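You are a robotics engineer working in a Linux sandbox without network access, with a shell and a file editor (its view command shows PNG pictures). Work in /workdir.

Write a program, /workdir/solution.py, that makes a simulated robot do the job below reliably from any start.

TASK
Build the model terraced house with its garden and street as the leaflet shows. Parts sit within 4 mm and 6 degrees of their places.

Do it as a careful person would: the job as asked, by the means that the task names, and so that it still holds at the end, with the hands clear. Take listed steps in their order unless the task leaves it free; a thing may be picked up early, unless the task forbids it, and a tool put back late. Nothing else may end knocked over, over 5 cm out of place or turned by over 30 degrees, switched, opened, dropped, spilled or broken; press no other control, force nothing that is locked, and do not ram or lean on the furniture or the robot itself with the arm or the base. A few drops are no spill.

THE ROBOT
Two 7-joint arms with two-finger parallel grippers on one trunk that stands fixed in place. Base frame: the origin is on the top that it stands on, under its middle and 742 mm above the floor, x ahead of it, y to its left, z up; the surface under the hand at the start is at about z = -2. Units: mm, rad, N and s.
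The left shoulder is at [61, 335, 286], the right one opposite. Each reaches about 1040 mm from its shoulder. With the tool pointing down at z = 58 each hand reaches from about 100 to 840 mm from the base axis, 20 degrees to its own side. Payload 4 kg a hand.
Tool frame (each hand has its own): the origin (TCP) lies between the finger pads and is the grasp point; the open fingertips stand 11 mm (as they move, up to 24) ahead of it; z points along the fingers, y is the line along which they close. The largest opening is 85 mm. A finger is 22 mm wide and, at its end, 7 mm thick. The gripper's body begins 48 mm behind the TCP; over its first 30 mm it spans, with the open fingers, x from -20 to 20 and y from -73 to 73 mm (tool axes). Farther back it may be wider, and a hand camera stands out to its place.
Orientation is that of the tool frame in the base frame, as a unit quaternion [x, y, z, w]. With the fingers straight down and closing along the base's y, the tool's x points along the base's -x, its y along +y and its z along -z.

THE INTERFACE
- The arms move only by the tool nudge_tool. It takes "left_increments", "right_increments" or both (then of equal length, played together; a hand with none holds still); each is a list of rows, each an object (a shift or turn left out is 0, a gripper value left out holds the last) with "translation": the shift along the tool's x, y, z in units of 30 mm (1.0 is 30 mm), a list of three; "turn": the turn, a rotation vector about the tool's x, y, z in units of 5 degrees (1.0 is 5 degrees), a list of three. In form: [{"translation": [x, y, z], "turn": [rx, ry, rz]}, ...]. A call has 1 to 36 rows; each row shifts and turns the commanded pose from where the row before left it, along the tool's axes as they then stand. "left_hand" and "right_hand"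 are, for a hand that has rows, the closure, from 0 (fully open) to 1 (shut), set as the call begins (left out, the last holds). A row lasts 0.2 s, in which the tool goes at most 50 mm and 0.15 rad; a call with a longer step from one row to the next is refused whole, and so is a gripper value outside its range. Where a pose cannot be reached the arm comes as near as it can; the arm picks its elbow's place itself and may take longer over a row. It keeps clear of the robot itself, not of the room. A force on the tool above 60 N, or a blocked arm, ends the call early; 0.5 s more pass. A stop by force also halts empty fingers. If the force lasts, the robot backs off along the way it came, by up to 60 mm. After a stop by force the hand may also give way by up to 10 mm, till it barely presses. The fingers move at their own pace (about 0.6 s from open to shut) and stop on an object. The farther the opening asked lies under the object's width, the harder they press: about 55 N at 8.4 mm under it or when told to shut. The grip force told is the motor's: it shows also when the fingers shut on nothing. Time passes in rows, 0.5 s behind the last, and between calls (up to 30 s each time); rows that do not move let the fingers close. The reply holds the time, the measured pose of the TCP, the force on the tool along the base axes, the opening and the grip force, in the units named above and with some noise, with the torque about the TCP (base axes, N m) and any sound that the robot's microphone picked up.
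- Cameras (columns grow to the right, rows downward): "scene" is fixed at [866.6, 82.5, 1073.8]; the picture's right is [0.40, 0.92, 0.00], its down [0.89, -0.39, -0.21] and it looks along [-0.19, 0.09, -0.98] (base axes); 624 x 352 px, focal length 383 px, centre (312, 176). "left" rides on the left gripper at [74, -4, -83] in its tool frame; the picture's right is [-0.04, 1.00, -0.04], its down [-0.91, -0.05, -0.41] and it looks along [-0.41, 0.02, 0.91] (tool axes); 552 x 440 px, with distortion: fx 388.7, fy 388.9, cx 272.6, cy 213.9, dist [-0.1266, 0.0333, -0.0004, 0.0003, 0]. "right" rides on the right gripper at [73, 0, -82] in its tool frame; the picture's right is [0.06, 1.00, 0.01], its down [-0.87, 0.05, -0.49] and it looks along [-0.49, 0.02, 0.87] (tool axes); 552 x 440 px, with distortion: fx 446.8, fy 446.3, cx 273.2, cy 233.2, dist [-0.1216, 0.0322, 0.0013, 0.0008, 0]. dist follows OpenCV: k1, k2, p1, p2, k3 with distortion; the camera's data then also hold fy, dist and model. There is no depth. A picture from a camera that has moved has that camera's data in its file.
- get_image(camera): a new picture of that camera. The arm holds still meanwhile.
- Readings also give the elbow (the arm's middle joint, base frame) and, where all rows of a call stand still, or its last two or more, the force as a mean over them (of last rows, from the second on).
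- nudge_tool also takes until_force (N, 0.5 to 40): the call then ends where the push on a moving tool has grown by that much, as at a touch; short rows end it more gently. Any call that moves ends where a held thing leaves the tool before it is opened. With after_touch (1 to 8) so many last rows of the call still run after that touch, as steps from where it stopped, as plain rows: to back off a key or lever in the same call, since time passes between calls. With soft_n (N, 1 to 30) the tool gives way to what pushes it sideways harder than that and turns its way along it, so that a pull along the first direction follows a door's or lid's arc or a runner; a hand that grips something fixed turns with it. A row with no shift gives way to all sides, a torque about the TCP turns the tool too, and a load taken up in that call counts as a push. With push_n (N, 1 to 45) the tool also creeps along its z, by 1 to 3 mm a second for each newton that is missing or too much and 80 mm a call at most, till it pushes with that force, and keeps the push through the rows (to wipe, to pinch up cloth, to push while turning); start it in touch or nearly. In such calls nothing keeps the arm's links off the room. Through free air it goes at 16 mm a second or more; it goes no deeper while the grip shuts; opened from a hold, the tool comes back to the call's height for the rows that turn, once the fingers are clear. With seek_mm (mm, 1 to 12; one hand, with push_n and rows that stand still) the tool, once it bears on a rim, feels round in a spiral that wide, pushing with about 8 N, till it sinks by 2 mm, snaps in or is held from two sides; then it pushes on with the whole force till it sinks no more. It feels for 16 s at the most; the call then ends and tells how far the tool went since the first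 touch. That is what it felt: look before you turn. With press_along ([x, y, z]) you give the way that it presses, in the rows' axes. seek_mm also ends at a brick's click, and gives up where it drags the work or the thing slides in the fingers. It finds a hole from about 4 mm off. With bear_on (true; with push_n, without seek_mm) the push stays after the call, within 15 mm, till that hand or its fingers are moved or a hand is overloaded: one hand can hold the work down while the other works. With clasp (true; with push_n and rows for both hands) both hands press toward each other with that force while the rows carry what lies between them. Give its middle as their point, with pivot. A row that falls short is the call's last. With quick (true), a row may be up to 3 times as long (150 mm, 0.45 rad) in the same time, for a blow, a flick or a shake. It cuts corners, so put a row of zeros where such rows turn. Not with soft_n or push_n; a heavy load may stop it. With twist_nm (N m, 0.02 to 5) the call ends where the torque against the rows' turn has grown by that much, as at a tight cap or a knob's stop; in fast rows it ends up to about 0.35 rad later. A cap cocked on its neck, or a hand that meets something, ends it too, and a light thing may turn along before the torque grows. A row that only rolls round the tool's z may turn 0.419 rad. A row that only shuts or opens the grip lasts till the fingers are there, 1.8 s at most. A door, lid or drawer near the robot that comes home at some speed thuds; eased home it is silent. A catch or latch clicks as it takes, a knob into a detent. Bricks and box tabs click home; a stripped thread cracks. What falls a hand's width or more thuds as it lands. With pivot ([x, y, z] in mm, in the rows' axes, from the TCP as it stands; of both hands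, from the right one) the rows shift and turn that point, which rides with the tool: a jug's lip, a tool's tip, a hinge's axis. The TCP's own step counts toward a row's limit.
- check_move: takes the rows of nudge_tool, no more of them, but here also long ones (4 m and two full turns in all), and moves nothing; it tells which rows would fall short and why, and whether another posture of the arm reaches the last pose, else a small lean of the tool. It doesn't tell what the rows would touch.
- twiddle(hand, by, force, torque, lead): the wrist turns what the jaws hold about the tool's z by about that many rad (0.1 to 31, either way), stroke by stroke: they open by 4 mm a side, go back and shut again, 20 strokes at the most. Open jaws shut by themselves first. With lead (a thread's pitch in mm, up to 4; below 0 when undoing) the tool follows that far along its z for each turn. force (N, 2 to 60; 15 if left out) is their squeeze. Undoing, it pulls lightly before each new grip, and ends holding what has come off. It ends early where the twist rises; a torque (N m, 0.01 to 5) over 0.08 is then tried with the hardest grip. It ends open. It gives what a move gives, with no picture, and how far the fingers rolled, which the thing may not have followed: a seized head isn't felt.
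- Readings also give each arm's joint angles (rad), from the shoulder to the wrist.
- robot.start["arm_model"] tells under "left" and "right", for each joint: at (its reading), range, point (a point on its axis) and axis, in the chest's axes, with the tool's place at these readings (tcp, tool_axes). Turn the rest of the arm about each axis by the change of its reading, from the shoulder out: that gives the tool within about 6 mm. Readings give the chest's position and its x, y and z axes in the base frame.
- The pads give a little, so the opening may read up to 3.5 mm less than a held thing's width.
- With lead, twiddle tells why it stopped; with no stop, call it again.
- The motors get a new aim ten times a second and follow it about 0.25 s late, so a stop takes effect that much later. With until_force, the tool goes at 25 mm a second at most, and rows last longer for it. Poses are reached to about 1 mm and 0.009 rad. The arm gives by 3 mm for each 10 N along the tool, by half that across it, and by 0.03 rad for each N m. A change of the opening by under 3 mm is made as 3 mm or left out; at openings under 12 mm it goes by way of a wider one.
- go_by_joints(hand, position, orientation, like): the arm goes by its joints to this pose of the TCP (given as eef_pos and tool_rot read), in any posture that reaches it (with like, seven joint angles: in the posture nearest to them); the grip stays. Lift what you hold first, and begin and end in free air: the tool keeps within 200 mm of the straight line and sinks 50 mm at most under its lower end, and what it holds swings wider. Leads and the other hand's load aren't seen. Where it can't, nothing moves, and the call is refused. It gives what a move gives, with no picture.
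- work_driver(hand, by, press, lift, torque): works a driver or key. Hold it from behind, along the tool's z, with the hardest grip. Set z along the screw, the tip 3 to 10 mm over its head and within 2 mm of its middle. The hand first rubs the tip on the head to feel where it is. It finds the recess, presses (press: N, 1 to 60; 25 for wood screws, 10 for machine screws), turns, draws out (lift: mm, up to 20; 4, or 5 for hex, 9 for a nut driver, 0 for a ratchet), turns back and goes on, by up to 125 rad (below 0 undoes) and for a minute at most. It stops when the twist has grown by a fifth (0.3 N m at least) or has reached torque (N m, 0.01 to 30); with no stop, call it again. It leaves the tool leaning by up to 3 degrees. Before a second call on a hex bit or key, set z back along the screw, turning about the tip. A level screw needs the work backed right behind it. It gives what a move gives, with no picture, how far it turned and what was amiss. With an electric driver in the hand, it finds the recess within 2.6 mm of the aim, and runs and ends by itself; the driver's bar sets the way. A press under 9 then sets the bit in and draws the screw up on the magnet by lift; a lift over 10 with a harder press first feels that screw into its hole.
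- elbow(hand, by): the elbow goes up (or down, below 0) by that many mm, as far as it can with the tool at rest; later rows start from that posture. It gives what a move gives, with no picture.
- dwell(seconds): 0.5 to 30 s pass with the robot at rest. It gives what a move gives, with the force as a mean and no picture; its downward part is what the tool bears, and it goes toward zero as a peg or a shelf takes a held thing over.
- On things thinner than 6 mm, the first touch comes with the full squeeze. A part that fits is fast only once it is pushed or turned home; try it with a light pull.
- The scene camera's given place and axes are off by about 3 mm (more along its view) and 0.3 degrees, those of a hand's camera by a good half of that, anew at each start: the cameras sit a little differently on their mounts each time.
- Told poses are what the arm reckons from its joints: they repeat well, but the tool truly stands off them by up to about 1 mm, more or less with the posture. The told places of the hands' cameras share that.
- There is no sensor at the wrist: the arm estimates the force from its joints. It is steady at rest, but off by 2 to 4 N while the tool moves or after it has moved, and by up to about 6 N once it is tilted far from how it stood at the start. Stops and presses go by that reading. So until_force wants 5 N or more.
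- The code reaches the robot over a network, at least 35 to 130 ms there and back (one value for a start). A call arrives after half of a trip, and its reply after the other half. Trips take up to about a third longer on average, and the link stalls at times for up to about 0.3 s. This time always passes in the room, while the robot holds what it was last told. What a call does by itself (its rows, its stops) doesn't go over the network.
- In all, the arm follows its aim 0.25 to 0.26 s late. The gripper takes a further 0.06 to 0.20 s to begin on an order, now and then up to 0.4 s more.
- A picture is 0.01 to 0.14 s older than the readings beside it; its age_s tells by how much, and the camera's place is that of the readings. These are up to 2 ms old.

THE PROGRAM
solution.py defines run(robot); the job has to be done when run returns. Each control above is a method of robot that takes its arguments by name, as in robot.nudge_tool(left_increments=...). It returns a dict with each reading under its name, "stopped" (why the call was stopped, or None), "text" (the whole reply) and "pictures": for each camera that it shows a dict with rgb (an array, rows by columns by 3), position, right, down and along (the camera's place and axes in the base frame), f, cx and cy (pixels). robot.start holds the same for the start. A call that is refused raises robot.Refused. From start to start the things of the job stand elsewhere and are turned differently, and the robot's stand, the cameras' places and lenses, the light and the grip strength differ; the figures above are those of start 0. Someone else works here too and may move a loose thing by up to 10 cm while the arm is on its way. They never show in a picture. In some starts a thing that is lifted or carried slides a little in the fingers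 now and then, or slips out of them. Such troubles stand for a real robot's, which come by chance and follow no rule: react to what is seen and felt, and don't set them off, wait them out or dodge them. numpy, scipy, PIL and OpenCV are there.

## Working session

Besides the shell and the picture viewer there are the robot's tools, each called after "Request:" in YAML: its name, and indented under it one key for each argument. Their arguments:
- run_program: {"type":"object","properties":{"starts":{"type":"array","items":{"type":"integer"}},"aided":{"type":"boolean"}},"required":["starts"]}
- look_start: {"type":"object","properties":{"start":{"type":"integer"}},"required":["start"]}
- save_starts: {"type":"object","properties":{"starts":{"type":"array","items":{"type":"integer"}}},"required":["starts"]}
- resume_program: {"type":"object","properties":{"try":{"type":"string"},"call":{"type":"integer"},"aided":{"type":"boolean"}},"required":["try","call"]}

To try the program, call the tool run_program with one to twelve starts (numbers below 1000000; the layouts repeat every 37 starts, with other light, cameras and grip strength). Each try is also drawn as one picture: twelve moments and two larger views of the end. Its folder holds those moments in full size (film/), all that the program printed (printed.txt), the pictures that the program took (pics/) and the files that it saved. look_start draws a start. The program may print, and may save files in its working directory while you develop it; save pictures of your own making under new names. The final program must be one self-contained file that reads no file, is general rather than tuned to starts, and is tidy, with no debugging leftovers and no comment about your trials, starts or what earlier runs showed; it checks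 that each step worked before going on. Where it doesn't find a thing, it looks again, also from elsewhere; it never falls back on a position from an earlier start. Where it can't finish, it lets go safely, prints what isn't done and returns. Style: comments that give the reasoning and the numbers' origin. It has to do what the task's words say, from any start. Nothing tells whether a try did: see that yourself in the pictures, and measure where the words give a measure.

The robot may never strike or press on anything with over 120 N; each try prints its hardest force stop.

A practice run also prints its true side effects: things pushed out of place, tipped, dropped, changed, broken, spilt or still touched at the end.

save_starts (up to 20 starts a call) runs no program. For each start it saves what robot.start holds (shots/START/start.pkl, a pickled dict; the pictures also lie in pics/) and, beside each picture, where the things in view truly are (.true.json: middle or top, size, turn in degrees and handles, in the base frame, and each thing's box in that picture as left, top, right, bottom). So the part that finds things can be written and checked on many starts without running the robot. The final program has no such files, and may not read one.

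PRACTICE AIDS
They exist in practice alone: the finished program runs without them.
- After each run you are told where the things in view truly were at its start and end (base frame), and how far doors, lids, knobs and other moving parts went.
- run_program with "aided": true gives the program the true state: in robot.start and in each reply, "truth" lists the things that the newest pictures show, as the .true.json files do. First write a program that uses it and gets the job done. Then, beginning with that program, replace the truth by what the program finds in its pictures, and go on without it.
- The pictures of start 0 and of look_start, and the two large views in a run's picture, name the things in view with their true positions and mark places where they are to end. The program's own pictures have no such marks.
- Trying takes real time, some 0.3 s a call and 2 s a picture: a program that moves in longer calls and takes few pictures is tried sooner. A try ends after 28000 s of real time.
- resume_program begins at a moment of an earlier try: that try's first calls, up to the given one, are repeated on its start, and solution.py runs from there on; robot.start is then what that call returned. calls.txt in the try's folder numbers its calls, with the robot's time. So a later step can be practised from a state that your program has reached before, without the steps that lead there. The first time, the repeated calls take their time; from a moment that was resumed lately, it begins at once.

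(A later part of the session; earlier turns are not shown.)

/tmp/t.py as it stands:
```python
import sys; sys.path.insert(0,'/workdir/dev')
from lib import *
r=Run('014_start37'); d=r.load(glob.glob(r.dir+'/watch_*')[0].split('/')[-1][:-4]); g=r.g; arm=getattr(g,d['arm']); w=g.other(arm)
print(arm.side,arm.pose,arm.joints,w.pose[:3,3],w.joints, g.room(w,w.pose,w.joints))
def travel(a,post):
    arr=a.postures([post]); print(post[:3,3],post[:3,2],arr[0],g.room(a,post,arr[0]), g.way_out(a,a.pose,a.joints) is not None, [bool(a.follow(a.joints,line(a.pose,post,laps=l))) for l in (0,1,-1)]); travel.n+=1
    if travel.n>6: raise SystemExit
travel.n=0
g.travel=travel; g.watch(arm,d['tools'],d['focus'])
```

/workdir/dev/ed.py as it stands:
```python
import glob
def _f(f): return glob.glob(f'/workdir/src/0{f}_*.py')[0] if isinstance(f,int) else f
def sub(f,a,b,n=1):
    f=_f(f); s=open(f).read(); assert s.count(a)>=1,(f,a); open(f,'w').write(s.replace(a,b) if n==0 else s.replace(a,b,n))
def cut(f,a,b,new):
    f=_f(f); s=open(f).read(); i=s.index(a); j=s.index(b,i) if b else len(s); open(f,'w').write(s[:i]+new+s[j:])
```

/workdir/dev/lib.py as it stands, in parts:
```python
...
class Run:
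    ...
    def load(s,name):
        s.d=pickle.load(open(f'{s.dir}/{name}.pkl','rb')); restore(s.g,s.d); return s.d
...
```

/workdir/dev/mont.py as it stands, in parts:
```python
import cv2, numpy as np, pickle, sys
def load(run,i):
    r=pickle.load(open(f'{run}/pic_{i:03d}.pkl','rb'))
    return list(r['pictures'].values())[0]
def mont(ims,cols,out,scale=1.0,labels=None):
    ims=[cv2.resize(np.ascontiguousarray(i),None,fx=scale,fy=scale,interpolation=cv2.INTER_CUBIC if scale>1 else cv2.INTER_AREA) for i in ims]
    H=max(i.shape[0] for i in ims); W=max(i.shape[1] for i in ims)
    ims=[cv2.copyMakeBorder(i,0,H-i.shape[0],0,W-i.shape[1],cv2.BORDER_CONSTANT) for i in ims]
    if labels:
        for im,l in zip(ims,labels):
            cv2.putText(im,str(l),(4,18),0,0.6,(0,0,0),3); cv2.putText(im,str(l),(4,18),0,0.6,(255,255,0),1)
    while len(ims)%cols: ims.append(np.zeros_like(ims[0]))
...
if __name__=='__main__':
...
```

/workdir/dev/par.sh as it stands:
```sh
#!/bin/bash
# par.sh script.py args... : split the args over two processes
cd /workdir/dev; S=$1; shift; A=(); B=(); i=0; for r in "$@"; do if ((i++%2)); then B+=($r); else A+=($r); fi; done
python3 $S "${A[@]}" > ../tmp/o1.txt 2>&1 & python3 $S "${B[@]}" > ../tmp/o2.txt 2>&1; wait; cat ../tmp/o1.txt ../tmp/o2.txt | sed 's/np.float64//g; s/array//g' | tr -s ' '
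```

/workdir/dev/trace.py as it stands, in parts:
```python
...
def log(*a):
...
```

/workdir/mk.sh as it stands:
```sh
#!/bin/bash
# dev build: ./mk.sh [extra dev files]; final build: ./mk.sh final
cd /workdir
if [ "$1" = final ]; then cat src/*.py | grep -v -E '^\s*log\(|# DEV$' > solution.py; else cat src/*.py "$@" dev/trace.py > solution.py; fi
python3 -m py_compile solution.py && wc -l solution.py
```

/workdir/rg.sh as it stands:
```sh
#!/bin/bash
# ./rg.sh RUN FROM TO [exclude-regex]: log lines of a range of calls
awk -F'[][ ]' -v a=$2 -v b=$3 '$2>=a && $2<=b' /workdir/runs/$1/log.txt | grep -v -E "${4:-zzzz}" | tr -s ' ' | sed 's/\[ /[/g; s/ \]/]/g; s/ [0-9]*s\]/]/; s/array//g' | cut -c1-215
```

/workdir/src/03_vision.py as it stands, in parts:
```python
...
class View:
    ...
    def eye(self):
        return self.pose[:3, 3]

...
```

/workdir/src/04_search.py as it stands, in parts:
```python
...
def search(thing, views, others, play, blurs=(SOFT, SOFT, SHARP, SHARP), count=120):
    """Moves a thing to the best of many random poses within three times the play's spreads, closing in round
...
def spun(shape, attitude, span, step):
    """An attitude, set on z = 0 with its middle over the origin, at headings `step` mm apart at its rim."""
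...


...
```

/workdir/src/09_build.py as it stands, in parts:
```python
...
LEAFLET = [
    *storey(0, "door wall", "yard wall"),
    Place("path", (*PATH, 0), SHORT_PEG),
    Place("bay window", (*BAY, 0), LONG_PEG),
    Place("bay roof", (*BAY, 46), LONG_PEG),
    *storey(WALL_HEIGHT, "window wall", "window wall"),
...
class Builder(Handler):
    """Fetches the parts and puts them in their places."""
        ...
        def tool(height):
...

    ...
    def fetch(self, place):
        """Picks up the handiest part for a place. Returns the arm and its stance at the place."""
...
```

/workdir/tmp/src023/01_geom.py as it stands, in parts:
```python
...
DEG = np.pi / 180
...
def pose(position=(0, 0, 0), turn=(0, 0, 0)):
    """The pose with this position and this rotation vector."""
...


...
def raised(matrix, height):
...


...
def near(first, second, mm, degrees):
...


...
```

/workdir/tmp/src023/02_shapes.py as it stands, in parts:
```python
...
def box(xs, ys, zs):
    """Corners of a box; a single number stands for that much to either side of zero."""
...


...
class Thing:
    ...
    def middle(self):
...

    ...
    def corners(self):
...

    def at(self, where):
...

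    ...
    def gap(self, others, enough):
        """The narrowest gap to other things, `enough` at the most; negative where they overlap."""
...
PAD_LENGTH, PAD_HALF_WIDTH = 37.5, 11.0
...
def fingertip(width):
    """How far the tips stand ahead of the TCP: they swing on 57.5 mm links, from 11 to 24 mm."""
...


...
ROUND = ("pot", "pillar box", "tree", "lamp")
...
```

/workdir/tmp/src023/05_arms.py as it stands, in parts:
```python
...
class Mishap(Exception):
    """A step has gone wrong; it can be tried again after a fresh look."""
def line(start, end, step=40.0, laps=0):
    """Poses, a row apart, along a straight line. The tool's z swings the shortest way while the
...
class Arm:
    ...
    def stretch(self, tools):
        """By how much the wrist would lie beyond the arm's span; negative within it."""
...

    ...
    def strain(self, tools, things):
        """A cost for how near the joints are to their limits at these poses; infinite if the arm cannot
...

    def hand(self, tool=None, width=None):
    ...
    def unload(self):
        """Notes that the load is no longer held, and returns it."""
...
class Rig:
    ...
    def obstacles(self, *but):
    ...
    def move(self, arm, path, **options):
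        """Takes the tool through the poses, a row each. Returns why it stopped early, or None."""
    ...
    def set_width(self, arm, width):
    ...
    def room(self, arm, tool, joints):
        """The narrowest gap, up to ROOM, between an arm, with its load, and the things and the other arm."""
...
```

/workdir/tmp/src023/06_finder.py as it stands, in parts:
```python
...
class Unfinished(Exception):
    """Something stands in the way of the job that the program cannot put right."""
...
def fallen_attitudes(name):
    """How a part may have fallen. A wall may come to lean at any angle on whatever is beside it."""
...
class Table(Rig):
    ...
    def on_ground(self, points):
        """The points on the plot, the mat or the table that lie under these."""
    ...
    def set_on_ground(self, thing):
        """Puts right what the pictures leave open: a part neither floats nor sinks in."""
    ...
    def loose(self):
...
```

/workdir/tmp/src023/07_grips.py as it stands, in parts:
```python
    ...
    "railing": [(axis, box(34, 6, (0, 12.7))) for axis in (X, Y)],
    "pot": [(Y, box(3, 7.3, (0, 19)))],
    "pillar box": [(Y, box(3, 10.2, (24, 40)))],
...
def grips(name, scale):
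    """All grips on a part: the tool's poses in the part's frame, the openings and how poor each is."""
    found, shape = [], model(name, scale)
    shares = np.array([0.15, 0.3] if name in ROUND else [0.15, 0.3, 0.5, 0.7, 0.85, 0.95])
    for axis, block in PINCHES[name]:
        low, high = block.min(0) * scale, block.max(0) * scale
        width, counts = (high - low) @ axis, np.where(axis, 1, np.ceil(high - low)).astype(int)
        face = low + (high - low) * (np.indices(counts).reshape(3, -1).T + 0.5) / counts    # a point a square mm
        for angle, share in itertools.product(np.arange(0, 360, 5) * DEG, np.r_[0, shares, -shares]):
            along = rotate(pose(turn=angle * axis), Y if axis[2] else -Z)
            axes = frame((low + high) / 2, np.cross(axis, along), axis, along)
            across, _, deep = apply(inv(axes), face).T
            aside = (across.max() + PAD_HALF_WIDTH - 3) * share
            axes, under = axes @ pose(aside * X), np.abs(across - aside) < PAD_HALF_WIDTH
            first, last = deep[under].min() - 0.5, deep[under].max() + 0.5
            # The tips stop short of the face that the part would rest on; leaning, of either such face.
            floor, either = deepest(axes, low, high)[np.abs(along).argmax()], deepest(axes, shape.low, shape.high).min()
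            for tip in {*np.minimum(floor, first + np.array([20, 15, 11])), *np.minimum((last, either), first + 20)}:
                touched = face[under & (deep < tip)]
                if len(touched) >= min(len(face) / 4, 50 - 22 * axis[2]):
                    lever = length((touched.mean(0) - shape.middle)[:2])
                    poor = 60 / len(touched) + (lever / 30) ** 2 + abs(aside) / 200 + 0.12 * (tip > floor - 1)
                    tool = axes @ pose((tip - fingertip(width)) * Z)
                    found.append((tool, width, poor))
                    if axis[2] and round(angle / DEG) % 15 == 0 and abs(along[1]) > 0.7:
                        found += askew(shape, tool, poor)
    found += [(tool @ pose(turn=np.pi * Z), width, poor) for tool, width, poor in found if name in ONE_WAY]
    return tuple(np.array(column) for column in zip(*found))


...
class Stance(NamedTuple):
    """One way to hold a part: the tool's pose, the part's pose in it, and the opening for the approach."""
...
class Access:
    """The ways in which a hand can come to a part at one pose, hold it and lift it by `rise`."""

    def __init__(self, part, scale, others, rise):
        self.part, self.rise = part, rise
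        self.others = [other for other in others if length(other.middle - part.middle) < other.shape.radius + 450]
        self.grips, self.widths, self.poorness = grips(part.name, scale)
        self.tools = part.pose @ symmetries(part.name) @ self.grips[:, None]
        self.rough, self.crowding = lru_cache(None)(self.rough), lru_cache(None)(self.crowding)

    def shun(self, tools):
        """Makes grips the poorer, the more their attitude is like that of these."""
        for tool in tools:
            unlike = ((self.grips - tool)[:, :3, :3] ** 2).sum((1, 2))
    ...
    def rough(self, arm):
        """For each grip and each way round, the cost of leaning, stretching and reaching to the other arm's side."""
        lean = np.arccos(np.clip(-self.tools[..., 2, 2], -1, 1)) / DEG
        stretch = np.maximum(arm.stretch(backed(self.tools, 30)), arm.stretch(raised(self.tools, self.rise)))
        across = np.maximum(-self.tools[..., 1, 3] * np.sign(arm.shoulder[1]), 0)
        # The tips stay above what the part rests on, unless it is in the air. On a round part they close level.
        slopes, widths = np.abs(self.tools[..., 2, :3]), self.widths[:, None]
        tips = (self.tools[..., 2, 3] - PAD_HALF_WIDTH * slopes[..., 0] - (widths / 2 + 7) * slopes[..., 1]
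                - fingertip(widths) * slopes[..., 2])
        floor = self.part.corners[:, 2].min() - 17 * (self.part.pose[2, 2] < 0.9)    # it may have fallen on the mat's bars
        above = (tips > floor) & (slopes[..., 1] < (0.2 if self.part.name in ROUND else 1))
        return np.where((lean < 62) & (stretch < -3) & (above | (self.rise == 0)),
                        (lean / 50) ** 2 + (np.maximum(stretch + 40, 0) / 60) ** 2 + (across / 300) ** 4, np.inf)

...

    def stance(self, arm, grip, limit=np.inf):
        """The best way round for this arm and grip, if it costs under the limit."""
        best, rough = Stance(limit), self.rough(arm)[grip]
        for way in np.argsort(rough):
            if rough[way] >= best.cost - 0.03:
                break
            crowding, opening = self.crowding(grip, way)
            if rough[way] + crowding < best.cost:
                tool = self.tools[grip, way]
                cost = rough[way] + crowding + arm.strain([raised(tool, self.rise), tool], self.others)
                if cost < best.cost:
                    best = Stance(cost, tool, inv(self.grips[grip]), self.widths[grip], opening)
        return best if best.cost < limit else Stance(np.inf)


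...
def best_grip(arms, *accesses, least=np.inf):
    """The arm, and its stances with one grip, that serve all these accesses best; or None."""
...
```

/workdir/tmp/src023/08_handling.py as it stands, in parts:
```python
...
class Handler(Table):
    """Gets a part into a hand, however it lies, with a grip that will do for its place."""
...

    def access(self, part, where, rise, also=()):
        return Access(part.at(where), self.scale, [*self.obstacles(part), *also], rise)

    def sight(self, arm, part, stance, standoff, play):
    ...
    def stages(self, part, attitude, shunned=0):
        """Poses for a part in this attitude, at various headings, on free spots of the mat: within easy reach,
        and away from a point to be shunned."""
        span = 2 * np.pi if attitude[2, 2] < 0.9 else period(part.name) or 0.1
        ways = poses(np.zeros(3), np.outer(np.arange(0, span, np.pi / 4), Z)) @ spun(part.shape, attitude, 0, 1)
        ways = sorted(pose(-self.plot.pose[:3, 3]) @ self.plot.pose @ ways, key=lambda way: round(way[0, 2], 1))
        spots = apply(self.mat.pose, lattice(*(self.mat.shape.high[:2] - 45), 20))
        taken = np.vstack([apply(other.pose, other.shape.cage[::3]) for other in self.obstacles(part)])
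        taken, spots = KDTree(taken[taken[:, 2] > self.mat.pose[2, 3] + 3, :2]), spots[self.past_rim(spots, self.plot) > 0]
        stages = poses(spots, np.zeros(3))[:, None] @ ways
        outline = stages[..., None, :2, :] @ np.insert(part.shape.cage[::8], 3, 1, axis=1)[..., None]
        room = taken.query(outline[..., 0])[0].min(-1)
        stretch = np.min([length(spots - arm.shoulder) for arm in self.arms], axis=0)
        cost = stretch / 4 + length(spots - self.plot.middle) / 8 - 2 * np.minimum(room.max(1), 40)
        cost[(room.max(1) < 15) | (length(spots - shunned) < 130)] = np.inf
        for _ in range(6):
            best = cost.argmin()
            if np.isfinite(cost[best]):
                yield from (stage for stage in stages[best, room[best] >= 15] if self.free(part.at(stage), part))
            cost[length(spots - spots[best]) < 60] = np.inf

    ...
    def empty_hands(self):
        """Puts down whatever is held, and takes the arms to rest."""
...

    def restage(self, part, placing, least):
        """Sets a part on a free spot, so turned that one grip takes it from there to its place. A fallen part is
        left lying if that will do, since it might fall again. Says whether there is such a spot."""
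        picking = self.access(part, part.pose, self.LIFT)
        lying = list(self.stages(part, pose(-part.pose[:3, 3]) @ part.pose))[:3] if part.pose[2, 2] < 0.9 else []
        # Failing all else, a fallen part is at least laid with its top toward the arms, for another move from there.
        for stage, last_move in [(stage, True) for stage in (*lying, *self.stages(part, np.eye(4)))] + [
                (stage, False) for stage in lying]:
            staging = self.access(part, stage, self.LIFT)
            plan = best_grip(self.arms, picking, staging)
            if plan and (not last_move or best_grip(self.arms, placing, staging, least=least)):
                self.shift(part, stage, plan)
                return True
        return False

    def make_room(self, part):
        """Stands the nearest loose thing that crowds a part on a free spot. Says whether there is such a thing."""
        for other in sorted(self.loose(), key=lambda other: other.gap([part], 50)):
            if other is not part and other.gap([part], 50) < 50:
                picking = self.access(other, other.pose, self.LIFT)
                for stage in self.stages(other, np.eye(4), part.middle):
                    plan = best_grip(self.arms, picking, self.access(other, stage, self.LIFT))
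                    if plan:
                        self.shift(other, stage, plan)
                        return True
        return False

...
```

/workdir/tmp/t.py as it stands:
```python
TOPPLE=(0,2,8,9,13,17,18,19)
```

```bash
cd /workdir/dev && cat > /tmp/e.py <<'EOF'
from ed import *
sub(7,'''    """The ways in which a hand can come to a part at one pose, hold it and lift it by `rise`."""

    def __init__(self, part, scale, others, rise):
        self.part, self.rise = part, rise
''','''    """The ways in which a hand can come to a part at one pose, hold it and lift it by `rise`. The fingertips
    may reach `under` mm below it."""

    def __init__(self, part, scale, others, rise, under):
        self.part, self.rise, self.floor = part, rise, part.corners[:, 2].min() - under
''')
cut(7,'''        # The tips stay above what the part rests on''','''        return np.where((lean''','''        slopes, widths = np.abs(self.tools[..., 2, :3]), self.widths[:, None]
        tips = (self.tools[..., 2, 3] - PAD_HALF_WIDTH * slopes[..., 0] - (widths / 2 + 7) * slopes[..., 1]
                - fingertip(widths) * slopes[..., 2])
        steady = slopes[..., 1] < (0.2 if self.part.name in ROUND else 1)    # on a round part the pads close level
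''')
sub(7,"(above | (self.rise == 0)),","(tips > self.floor) & steady,")
sub(8,'''    def access(self, part, where, rise, also=()):
        return Access(part.at(where), self.scale, [*self.obstacles(part), *also], rise)
''','''    def access(self, part, where, rise, also=(), under=0.0):
        if where[2, 2] < 0.9:                            # it may lie on the mat's bars, or be held in the air
            under = 17 if rise else np.inf
        return Access(part.at(where), self.scale, [*self.obstacles(part), *also], rise, under)
''')
cut(8,'''        # Failing all else, a fallen part''','''    def make_room''','''        standing = list(self.stages(part, np.eye(4)))
        options = [(stage, 0, True) for stage in lying + standing]
        # To stand a narrow part up the fingers have to reach past its foot, so it is let go a little above the mat.
        options += [(stage, 4, True) for stage in standing if lying]
        # Failing all else, a fallen part is at least laid with its top toward the arms, for another move from there.
        options += [(stage, 0, False) for stage in lying]
        for stage, height, last_move in options:
            staging = self.access(part, raised(stage, height), self.LIFT, under=height)
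            plan = best_grip(self.arms, picking, staging)
            if plan and (not last_move or best_grip(self.arms, placing, staging, least=least)):
                self.shift(part, stage, plan)
                return True
        return False

''')
EOF
PYTHONPATH=. python3 /tmp/e.py && cd .. && ./mk.sh && cd dev && cat > p7.py <<'EOF'
# chain of moves for toppled parts: python3 p7.py RUN:regex[:seed]...
from lib import *
import lib,re
lib.log=lambda *a:None
class Done(Exception): pass
for a in sys.argv[1:]:
  a=a.split(':'); r=Run(a[0]); g=r.g; seen=set(); rnd=np.random.default_rng(int(a[2]) if len(a)>2 else 0)
  for f in sorted(glob.glob(r.dir+'/step_*'),key=lambda f:int(f.split('_')[-1][:-4])):
    r.load(f.split('/')[-1][:-4]); k=len(g.built); pl=LEAFLET[min(k,19)]
    if k in seen or not re.search(a[1],pl.name): continue
    seen.add(k); print(a[0][-2:],k,pl.name,end=': ')
    for trial in range(4):
        r.load(f.split('/')[-1][:-4]); ps=[t for t in g.loose() if t.name==pl.name]; p=ps[0]
        for q in ps[1:]: q.name='x'
        A=fallen_attitudes(p.name); A=[A[0]] if 'wall' in p.name else A[2:] if p.name=='railing' else A; home=p.middle
        for _ in range(300):
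            w=spun(p.shape,A[trial%len(A)],2*np.pi,3); p.pose=pose(g.on_ground(home+rnd.normal(size=3)*(20+_)))@w[rnd.integers(len(w))]; g.set_on_ground(p)
            if p.at(raised(p.pose,2)).gap(g.obstacles(p),2)>1 and p.corners[:,2].min()<g.mat.pose[2,3]+1: break
        def lean(s): return round(np.arccos(-s.tool[2,2])/DEG)
        def take(arm,part,up): raise Done(sys._getframe(1).f_code.co_name[:4]+' w%d L%d'%(up.width,lean(up)))
        def shift(part,stage,plan):
            u,d=plan.stances; print('stand' if stage[2,2]>.9 else 'lay',part.name if part is not p else '','w%d L%d/%d c%.1f >'%(u.width,lean(u),lean(d),plan.cost),end=' '); part.pose=stage
        g.take=take; g.shift=shift; g.clear_away=lambda:0; g.review=lambda *a,**k:True; g.tried_grips=[]; t0=time.time()
        try: g.fetch(pl)
        except Done as e: print(e,end='')
        except (Mishap,Unfinished) as e: print('FAIL',p.middle.round(),p.pose[:3,2].round(1),end='')
        print(' (%ds)'%(time.time()-t0),end='; ',flush=True)
    print()
EOF
time ./par.sh p7.py '023_start79:rail|pot|tree|lamp|box|stack|bay w' '023_start83:rail|pot|tree|lamp|box|stack|bay w' 2>&1 | tail -30
```

```text
2204 solution.py
Still running in the background as job /tmp/bash_jobs.1000/4d4e8708f71e (pid 14340).
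```

```bash
cd /workdir; cat tmp/o1.txt; echo; cat tmp/o2.txt
```

```text
79 5 bay window: lay  w23 L37/37 c2.1 > stand  w23 L49/55 c6.5 > fetc w47 L10 (27s); stand  w23 L49/55 c4.8 > fetc w47 L15 (27s); stand  w47 L30/60 c2.6 > fetc w47 L15 (18s); /workdir/dev/p7.py:19: RuntimeWarning: invalid value encountered in arccos
  def lean(s): return round(np.arccos(-s.tool[2,2])/DEG)
Traceback (most recent call last):
  File "/workdir/dev/p7.py", line 24, in <module>
    try: g.fetch(pl)
         ~~~~~~~^^^^
  File "/workdir/src/09_build.py", line 242, in fetch
    if not (self.restage(part, placing, ideal.cost + 3) or self.make_room(part)):
            ~~~~~~~~~~~~^^^^^^^^^^^^^^^^^^^^^^^^^^^^^^^
  File "/workdir/src/08_handling.py", line 161, in restage
    self.shift(part, stage, plan)
    ~~~~~~~~~~^^^^^^^^^^^^^^^^^^^
  File "/workdir/dev/p7.py", line 22, in shift
    u,d=plan.stances; print('stand' if stage[2,2]>.9 else 'lay',part.name if part is not p else '','w%d L%d/%d c%.1f >'%(u.width,lean(u),lean(d),plan.cost),end=' '); part.pose=stage
                                                                                                                                         ~~~~^^^
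  File "/workdir/dev/p7.py", line 19, in lean
    def lean(s): return round(np.arccos(-s.tool[2,2])/DEG)
                        ~~~~~^^^^^^^^^^^^^^^^^^^^^^^^^^^^^
ValueError: cannot convert float NaN to integer

83 5 bay window: lay  w23 L37/37 c1.3 > stand  w23 L52/50 c2.6 > fetc w46 L15 (26s); lay  w23 L37/37 c1.4 > lay  w23 L37/37 c1.3 > lay  w23 L37/37 c1.3 > lay  w23 L38/38 c2.9 > stand  w23 L56/45 c2.6 > FAIL [643. 312.  28.] [0. 0. 1.] (74s); stand  w46 L35/55 c2.6 > fetc w46 L15 (13s); stand  w46 L50/40 c2.0 > fetc w46 L15 (17s); 
83 6 bay roof: lay  w25 L33/33 c1.7 > stand  w25 L46/55 c4.5 > fetc w50 L10 (7s); lay  w25 L33/33 c1.4 > lay  w25 L33/33 c1.3 > lay  w25 L33/33 c1.3 > lay  w25 L33/33 c1.2 > lay  w25 L33/33 c1.2 > FAIL [624. 332.  26.] [-1.  -0.1  0. ] (18s); lay  w50 L0/0 c1.5 > lay  w50 L0/0 c1.3 > lay  w50 L0/0 c1.3 > lay  w50 L0/0 c1.2 > lay  w50 L0/0 c1.2 > FAIL [624. 332.  18.] [-1.   0.2  0. ] (13s); lay  w50 L0/0 c1.3 > lay  w50 L0/0 c1.2 > lay  w50 L0/0 c1.2 > lay  w50 L0/0 c1.2 > stand  w50 L35/55 c4.8 > FAIL [693.  89.  11.] [0. 0. 1.] (14s); 
83 12 stack: fetc w39 L40 (1s); fetc w39 L40 (1s); lay  w21 L0/0 c0.2 > fetc w21 L45 (40s); fetc w21 L50 (0s); 
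83 13 pot: lay  w14 L9/9 c1.5 > lay  w14 L1/1 c0.6 > fetc w14 L41 (51s); FAIL [709. -46.  13.] [ 0.7  0.7 -0. ] (1s); FAIL [681. -46.  13.] [-0.9  0.5 -0. ] (15s); lay  w14 L14/14 c1.2 > lay  w14 L1/1 c0.7 > fetc w14 L56 (48s); 
83 14 pot: lay  w14 L11/11 c1.0 > fetc w14 L56 (18s); fetc w14 L36 (5s); fetc w14 L36 (5s); lay  w14 L19/19 c1.4 > lay  w14 L1/1 c0.6 > stand  w14 L36/55 c5.0 > fetc w14 L0 (43s); 
83 15 railing: stand  w66 L40/50 c3.0 > fetc w11 L15 (2s); stand  w66 L40/50 c3.0 > fetc w11 L15 (2s); stand  w66 L40/50 c3.0 > fetc w11 L15 (2s); stand  w66 L40/50 c3.8 > fetc w11 L15 (2s); 
83 16 railing: stand  w66 L40/50 c3.0 > fetc w66 L10 (5s); lay  w66 L5/5 c0.8 > stand  w66 L30/60 c4.8 > fetc w66 L10 (9s); lay  w66 L0/0 c0.7 > stand  w66 L30/60 c4.6 > fetc w66 L10 (9s); lay  w66 L0/0 c0.6 > stand  w66 L30/60 c4.6 > fetc w66 L10 (9s); 
83 17 tree: fetc w28 L48 (2s); fetc w28 L43 (3s); lay  w28 L3/3 c0.8 > fetc w28 L48 (19s); fetc w28 L43 (4s); 
83 18 pillar box: fetc w19 L28 (2s); lay  w19 L2/2 c0.7 > fetc w19 L38 (28s); lay  w19 L2/2 c0.7 > fetc w19 L38 (29s); fetc w19 L38 (6s); 
83 19 lamp: fetc w5 L44 (14s); fetc w5 L44 (16s); fetc w16 L34 (22s); fetc w5 L44 (17s); 
Traceback (most recent call last):
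  File "/workdir/dev/p7.py", line 7, in <module>
    a=a.split(':'); r=Run(a[0]); g=r.g; seen=set(); rnd=np.random.default_rng(int(a[2]) if len(a)>2 else 0)
                      ~~~^^^^^^
  File "/workdir/dev/lib.py", line 84, in __init__
    s.dir=glob.glob(f'/workdir/runs/{run}')[0]; s.start=pickle.load(open(s.dir+'/start.pkl','rb')); s.g=Builder(s)
          ~~~~~~~~~~~~~~~~~~~~~~~~~~~~~~~~~^^^
IndexError: list index out of range
```

```bash
cd /workdir; grep -H "MISHAP" runs/0{19,20,21,22,23}_*/log.txt | grep -v purpose | sed -E 's/runs.//; s/.log.txt//; s/MISHAP//' | awk -F: '{k=$1; $1=""; if(k!=p){printf "\n%s:",k; p=k; n=0}; if(n++<7) printf "%s;", $0}' | sed -E 's/ [0-9]+s\]/]/g; s/the //g' | cut -c1-420
```

```text
019_start37: [300]  row 1 steps farther than a row can; nothing moved; [300]  there is no room to put path down; [300]  there is no room to put path down; [300]  there is no room to put path down; [300]  there is no room to put path down; [300]  there is no room to put path down;
019_start38: [668]  there is no clear way for left arm; [720]  there is no clear way for left arm; [772]  there is no clear way for left arm; [823]  there is no clear way for left arm;
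019_start39: [608]  pot has slipped out; [935]  no pot is to be found; [1013]  no pot is to be found; [1091]  no pot is to be found; [1169]  no pot is to be found; [1247]  no pot is to be found; [1325]  no pot is to be found;
019_start40: [666]  there is no clear way for left arm; [719]  there is no clear way for left arm; [771]  there is no clear way for left arm; [824]  there is no clear way for left arm; [876]  there is no clear way for left arm;
020_start39: [702]  no hand can bring pot to its place; [757]  no hand can bring pot to its place; [812]  no hand can bring pot to its place; [867]  no hand can bring pot to its place; [922]  no hand can bring pot to its place; [977]  no hand can bring pot to its place; [1032]  no hand can bring pot to its place;
022_start37: [306]  no hand can bring door wall to its place; [488]  door wall does not stay put; [640]  door wall does not stay put; [819]  door wall does not stay put; [971]  door wall does not stay put; [1124]  door wall does not stay put; [1277]  door wall does not stay put;
022_start41: [337]  no hand can bring door wall to its place; [391]  no hand can bring door wall to its place; [446]  no hand can bring door wall to its place; [500]  no hand can bring door wall to its place; [555]  no hand can bring door wall to its place; [609]  no hand can bring door wall to its place; [664]  no hand can bring door wall to its place;
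022_start42: [208]  plain wall has slipped out; [370]  no hand can bring door wall to its place; [532]  there is no clear way for left arm; [649]  bay window has slipped out; [922]  no hand can bring plain wall to its place; [976]  no hand can bring plain wall to its place; [1030]  no hand can bring plain wall to its place;
022_start43: [247]  fingers did not get a proper hold of plain wall; [719]  door wall does not go in; [747]  there is no room to put door wall down; [774]  there is no room to put door wall down; [800]  there is no room to put door wall down; [1427]  window wall does not stay put; [1606]  window wall does not stay put;
023_start74: [521]  plot is not where it was;
023_start79: [505]  roof is not where it was;
023_start81: [1082]  no path is to be found; [1182]  no path is to be found; [1282]  no path is to be found; [1382]  no path is to be found; [1482]  no path is to be found; [1582]  no path is to be found; [1682]  no path is to be found;
023_start83: [291]  bay window is not where it was; [532]  window wall has slipped out;
023_start84: [100]  plain wall has slipped out; [312]  path is not where it was; [812]  railing has slipped out; [984]  railing does not stay put; [1153]  railing does not stay put; [1322]  railing does not stay put; [1493]  railing does not stay put;
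023_start85: [640]  plot is not where it was; [721]  plot is not where it was;
```

```bash
cd /workdir; for x in 019_start39:608 022_start42:208 022_start42:649 023_start83:532 023_start84:100 023_start84:812; do r=${x%:*}; c=${x#*:}; echo $x; awk -v c=$c '$1>=c-1 && $1<=c' runs/$r/moves.txt | sed -E 's/q \[[^]]*\]//' | cut -c1-260; done
```

```text
019_start39:608
607 974.2 nudge r 1 {'right_hand': 1.0} [641.7, -72.4, 34.3] F [-0.9, -0.2, 3.5] w 13.3 46.2   
608 976.0 nudge r 7 {} [641.6, -72.8, 63.8] F [-1.4, 0.6, 0.7] w 0.0 33.4  stopped in row 7 (right hand): the held thing left the tool; the commanded pose is now the measured one 
022_start42:208
207 313.6 nudge r 1 {'right_hand': 1.0} [524.6, -306.9, 73.8] F [-0.6, 0.3, -0.1] w 4.0 23.2   
208 315.6 nudge r 7 {} [524.0, -307.2, 103.8] F [1.6, -1.4, -0.3] w 0.0 20.0  stopped in row 7 (right hand): the held thing left the tool; the commanded pose is now the measured one 
022_start42:649
648 985.7 nudge l 1 {} [646.0, 193.3, 78.8] F [0.6, 2.9, 1.1] w 47.6 26.2   
649 989.5 nudge l 36 {} [619.9, 144.5, 206.4] F [0.0, 2.5, 1.8] w 11.2 2.7  stopped in row 17 (left hand): the held thing left the tool; the commanded pose is now the measured one ['heard: thud']
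023_start83:532
531 1023.8 nudge l 1 {'left_hand': 1.0} [517.4, -76.6, 72.7] F [-0.1, -0.3, 0.0] w 4.1 39.9   
532 1026.0 nudge l 7 {} [517.1, -76.2, 103.6] F [0.2, -1.2, -0.4] w 0.0 31.9   
023_start84:100
99 118.0 nudge r 1 {'right_hand': 1.0} [657.4, -249.6, 78.7] F [-0.8, 0.8, 1.4] w 3.6 86.0   
100 120.0 nudge r 7 {} [657.1, -250.0, 107.8] F [-1.0, 0.4, -0.9] w 0.0 68.1  stopped in row 7 (right hand): the held thing left the tool; the commanded pose is now the measured one 
023_start84:812
811 1430.5 nudge l 1 {} [679.3, 243.7, 57.1] F [0.0, 2.6, -2.5] w 65.5 89.4   
812 1434.0 nudge l 31 {} [652.0, 175.4, 182.9] F [-0.5, 1.8, -1.3] w 0.0 28.0  stopped in row 13 (left hand): the held thing left the tool; the commanded pose is now the measured one ['heard: thud']
```

```bash
cd /workdir; ./rg.sh 023_start84 795 865 | cut -c1-230; ./rg.sh 022_start42 630 700 | cut -c1-230;  grep -h " plan" runs/023_*/log.txt | awk '{print}' | sed -E 's/.* w ([0-9]+) tip (\[[^]]*\]).*/\1 \2/' | awk '$1>60' | tr -s ' '
```

```text
[795] == railing
[799] review railing 1.0 1.28 [0.18 0. 0.19] 175
[799] review pillar box 0.86 0.68 [-0.26 0.88 -0.1] 175
[799] plan left [688.38 235.99 21.51] w 65 tip [0. 9.54 3.01] cost 0.08 0.4 z [-0.17 -0.01 -0.98]
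[804] hover 176 0.99 [-0.75 0.01 0.] [0. 0. 0.02]
[807] ground 0.74
[809] shut 65.5 65.5 [0.9 -0.32 0.07]
[812] MISHAP the railing has slipped out
[837] house 177 0.6 [0.56 -0.1 0.6]
[863] find railing (([675.12, 190.52, 12.2]), ([-0., 1., -0.]), 1.09)
[863] walls []
[863] == railing
[634] == bay window
[638] review bay window 1.0 1.03 [0.19 0.55 0.21] 126
[638] plan left [651.29 200.94 27.5] w 48 tip [0. -4.17 23.88] cost 0.09 2.39 z [-0.26 0.02 -0.97]
[643] hover 127 1.15 [0.08 0.69 0.] [0. 0. 0.04]
[646] shut 47.6 47.8 [-0.15 -0. 0.12]
[649] MISHAP the bay window has slipped out
[674] house 128 0.54 [0.65 0.17 -0.16]
[674] in place bay window 128 0.0 [-2.45 -2.47 0.07]
[700] find bay window (([661.27, 272.09, 27.14]), ([0., 0., 1.]), 0.31)
[700] walls []
67 [0. 9.64 3.01]
64 [0. 9.49 3.01]
64 [0. 2.38 5.75]
68 [0. 9.66 3.01]
63 [0. 9.42 3.01]
64 [0. 9.47 3.01]
66 [0. 4.3 4.86]
65 [0. 9.54 3.01]
67 [0. 9.6 3.01]
```

```bash
cd /workdir; python3 - <<'EOF'
import glob,re,numpy as np
for f in sorted(glob.glob('runs/02[23]_*/log.txt')+glob.glob('runs/019*/log.txt')):
    name=None; out=[]; seq=[]
    for l in open(f):
        if ' == ' in l:
            if seq and max(np.linalg.norm(s) for s in seq)>2.2: out.append(f"{name}(w{w}):"+','.join('%.0f'%np.linalg.norm(s) for s in seq[:4]))
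            name=l.split('== ')[1].strip(); seq=[]
        m=re.search(r'shut ([0-9.]+)',l)
        if m: w=round(float(m.group(1)))
        m=re.search(r'measure \d+ part \[([^]]*)\]',l)
        if m: seq.append(np.array(m.group(1).split(),float))
    print(f[5:-8],'; '.join(out))
EOF
```

```text
019_start37 yard wall(w4):4,3
019_start38 plain wall(w4):2,2; pot(w14):1,2,2,13; pot(w12):2,2,2,1; railing(w64):3,2,2,1; pillar box(w19):2,2,2,4
019_start39 yard wall(w4):2,3,1,3; plain wall(w4):7,7; plain wall(w4):3,3; stack(w38):2,3; pot(w13):2,2,2,2
019_start40 pot(w14):1,1,1,1; pot(w13):1,19,3,2; tree(w28):2,2,2,2; pillar box(w19):1,1,1,1
022_start37 
022_start41 
022_start42 
022_start43 door wall(w4):5,5,1,5; yard wall(w4):4,6,7; plain wall(w4):4,7,7
023_start74 bay window(w48):2,2
023_start76 
023_start78 
023_start79 
023_start80 
023_start81 roof(w6):2,2,1,2
023_start82 
023_start83 window wall(w4):6,3,6,4; roof(w6):7,13,10,13
023_start84 door wall(w4):7,6; plain wall(w4):6,6; window wall(w4):2,2
023_start85 roof(w6):2,2
```

```bash
cd /workdir/dev && cat > /tmp/e.py <<'EOF'
from ed import *
cut(8,'''    def restage(''','''    def make_room''','''    def restage(self, part, placing, least):
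        """Sets a part on a free spot, so turned that one grip takes it from there to its place. A fallen part is
        left lying if that will do, since it might fall again. Says whether there is such a spot."""
        picking, standing = self.access(part, part.pose, self.LIFT), list(self.stages(part, np.eye(4)))
        options = [(stage, 0, [placing]) for stage in standing]
        if part.pose[2, 2] < 0.9:
            lying = list(self.stages(part, pose(-part.pose[:3, 3]) @ part.pose))
            # To stand a narrow part up the fingers have to reach past its foot, so it is let go 4 mm above the mat.
            upright = [self.access(part, raised(stage, 4), self.LIFT, under=4) for stage in standing[:8]]
            options = [(stage, 0, [placing]) for stage in lying] + options + [(stage, 4, [placing]) for stage in standing]
            # Failing that, it is laid where it can be stood up next, or at least somewhere else.
            options += [(stage, 0, upright) for stage in lying]
            options += [(stage, 0, []) for stage in lying if not near(stage, part.pose, 100, 360)]
        for stage, height, onward in options if best_grip(self.arms, picking) else ():
            staging = self.access(part, raised(stage, height), self.LIFT, under=height)
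            if not onward or any(best_grip(self.arms, access, staging, least=least) for access in onward):
                plan = best_grip(self.arms, picking, staging)
                if plan:
                    self.shift(part, stage, plan)
                    return True
        return False

''')
sub(8,"- 2 * np.minimum(room.max(1), 40)","- 1.5 * np.minimum(room.max(1), 70)")
sub(7,'''"pot": [(Y, box(3, 7.3, (0, 19)))],''','''"pot": [(Y, box(3, 7.3, (0, 19))), (Z, box(6, 6, (0, 19)))],''')
sub(7,'''if axis[2] and round(angle / DEG) % 15 == 0 and abs(along[1]) > 0.7:''','''if name.endswith("wall") and axis[2] and round(angle / DEG) % 15 == 0 and abs(along[1]) > 0.7:''')
sub(7,'''        for angle, share in itertools.product(np.arange(0, 360, 5) * DEG, np.r_[0, shares, -shares]):
''','''        angles = [0] if name in ROUND and axis[2] else np.arange(0, 360, 5) * DEG
        for angle, share in itertools.product(angles, np.r_[0, shares, -shares]):
''')
sub(7,'''        self.rough, self.crowding = lru_cache(None)(self.rough), lru_cache(None)(self.crowding)
''','''        self.rough, self.crowding, self.strain = map(lru_cache(None), (self.rough, self.crowding, self.strain))
''')
sub(7,'''                tool = self.tools[grip, way]
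                cost = rough[way] + crowding + arm.strain([raised(tool, self.rise), tool], self.others)
                if cost < best.cost:
                    best = Stance(cost, tool, inv''','''                cost = rough[way] + crowding + self.strain(arm, grip, way)
                if cost < best.cost:
                    best = Stance(cost, self.tools[grip, way], inv''')
sub(7,'''    def stance(self''','''    def strain(self, arm, grip, way):
        return arm.strain([raised(self.tools[grip, way], self.rise), self.tools[grip, way]], self.others)

    def stance(self''')
EOF
PYTHONPATH=. python3 /tmp/e.py && cd .. && ./mk.sh && cd dev && sed -i 's/np.arccos(-s.tool\[2,2\])/np.arccos(min(1,-s.tool[2,2]))/' p7.py && time timeout 560 ./par.sh p7.py '023_start79:rail|pot' '023_start83:bay.w|pot|box' 2>&1 | tail -30
```

```text
2210 solution.py
79 13 pot: lay w14 L4/4 c0.7 > fetc w14 L41 (22s); lay w14 L1/1 c0.6 > fetc w14 L46 (22s); fetc w14 L46 (4s); lay w18 L10/10 c2.3 > fetc w14 L41 (23s); 
79 14 pot: lay w14 L1/1 c0.7 > fetc w14 L46 (16s); fetc w14 L46 (3s); lay w14 L6/6 c0.7 > fetc w14 L41 (15s); lay w14 L9/9 c3.1 > fetc w14 L41 (16s); 
79 15 railing: lay w67 L0/0 c1.0 > stand w67 L40/50 c3.2 > fetc w11 L15 (40s); lay w67 L0/0 c0.6 > stand w67 L30/60 c3.7 > fetc w11 L15 (23s); lay w67 L5/5 c0.7 > stand w67 L40/50 c4.5 > fetc w11 L15 (41s); lay w67 L0/0 c0.6 > stand w67 L30/60 c3.7 > fetc w11 L15 (24s); 
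79 16 railing: lay w67 L10/10 c0.8 > stand w67 L30/60 c3.9 > fetc w67 L10 (22s); stand w67 L40/50 c5.0 > fetc w67 L10 (6s); lay w67 L10/10 c0.8 > stand w67 L30/60 c4.0 > fetc w67 L10 (23s); stand w67 L30/60 c3.6 > fetc w67 L10 (7s); 
83 5 bay window: lay w23 L38/38 c1.5 > stand w23 L49/55 c2.7 > fetc w46 L15 (61s); lay w23 L37/37 c1.4 > stand w23 L52/50 c2.8 > fetc w46 L15 (25s); lay w46 L10/10 c1.0 > fetc w46 L60 (14s); stand w46 L50/40 c2.0 > fetc w46 L15 (20s); 
83 13 pot: lay w18 L10/10 c1.4 > fetc w14 L41 (29s); lay w14 L14/14 c1.1 > fetc w14 L56 (23s); lay w14 L14/14 c1.0 > fetc w14 L56 (25s); fetc w14 L56 (10s); 
83 14 pot: lay w14 L9/9 c0.8 > fetc w14 L41 (13s); fetc w14 L56 (4s); fetc w14 L36 (2s); lay w18 L10/10 c0.8 > fetc w14 L56 (16s); 
83 18 pillar box: fetc w19 L28 (2s); fetc w19 L38 (5s); fetc w19 L28 (0s); lay w19 L2/2 c1.0 > fetc w19 L28 (34s); 
real	5m16.612s
user	9m57.882s
sys	0m0.846s
```

```bash
cd /workdir && cat > dev/topple.py <<'EOF'

# dev: topple some parts on purpose, to practise the recovery
_take=Handler.take; _done=set(); _K=[0,0]
def _take2(self,arm,part,stance):
    k=_K[0]
    if k in _done or k not in TOPPLE(self) or part.pose[2,2]<0.9: return _take(self,arm,part,stance)
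    pegged=part.name in ('pillar box','tree','lamp')
    _done.add(k); self.LIFT=16.0 if pegged else 8.0 if 'wall' in part.name else 10.0
    try: _take(self,arm,part,stance)
    finally: del self.LIFT
    if pegged:
        d=self.mat.pose[:3,0]*22; T=pose(-d)@arm.pose; self.move(arm,line(arm.pose,T,8)+line(T,raised(T,-8),4),until_force=8)
    P=arm.pose@arm.hold; rnd=np.random.default_rng(int(abs(P[0,3])*10))
    ax=P[:3,0] if 'wall' in part.name or part.name=='railing' else arm.pose[:3,1]
    ang={'pot':45,'pillar box':32,'tree':20,'lamp':20,'railing':42}.get(part.name,8)
    Ts=[pose(P[:3,3]+(0 if 'wall' in part.name else 8)*Z,s*ang*DEG*ax)@pose(-P[:3,3])@arm.pose for s in rnd.permutation([-1,1])]
    T=max(Ts,key=lambda T:(arm.hand(T).gap(self.obstacles(),2)>1)+0.5*(arm.stretch(T)<0))
    self.move(arm,line(arm.pose,T,5)+[T],until_force=8); arm.unload(); self.set_width(arm,stance.opening)
    self.move(arm,line(arm.pose,raised(arm.pose,40),20)); log('TOPPLED')
    raise Mishap('toppled on purpose')
Handler.take=_take2
_step=Builder.step; _rec=Builder.recover
def _rec2(self,place):
    _K[1]+=1
    if _K[1]>4: raise Unfinished('dev limit')
    _rec(self,place)
def _step2(self,place,strayed=None):
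    _K[:]=LEAFLET.index(place),0
    try: _step(self,place,strayed)
    except Unfinished as e:
        log('GAVE UP',place.name,e); print('gave up',place.name)
        if _K[0]<13: raise
        self.empty_hands()
Builder.step=_step2; Builder.recover=_rec2
EOF
echo "TOPPLE=lambda g:(13,15+int(g.scale*1e4)%2,17,18,19)" > tmp/t.py; ./mk.sh dev/topple.py tmp/t.py
```

```text
2245 solution.py
```

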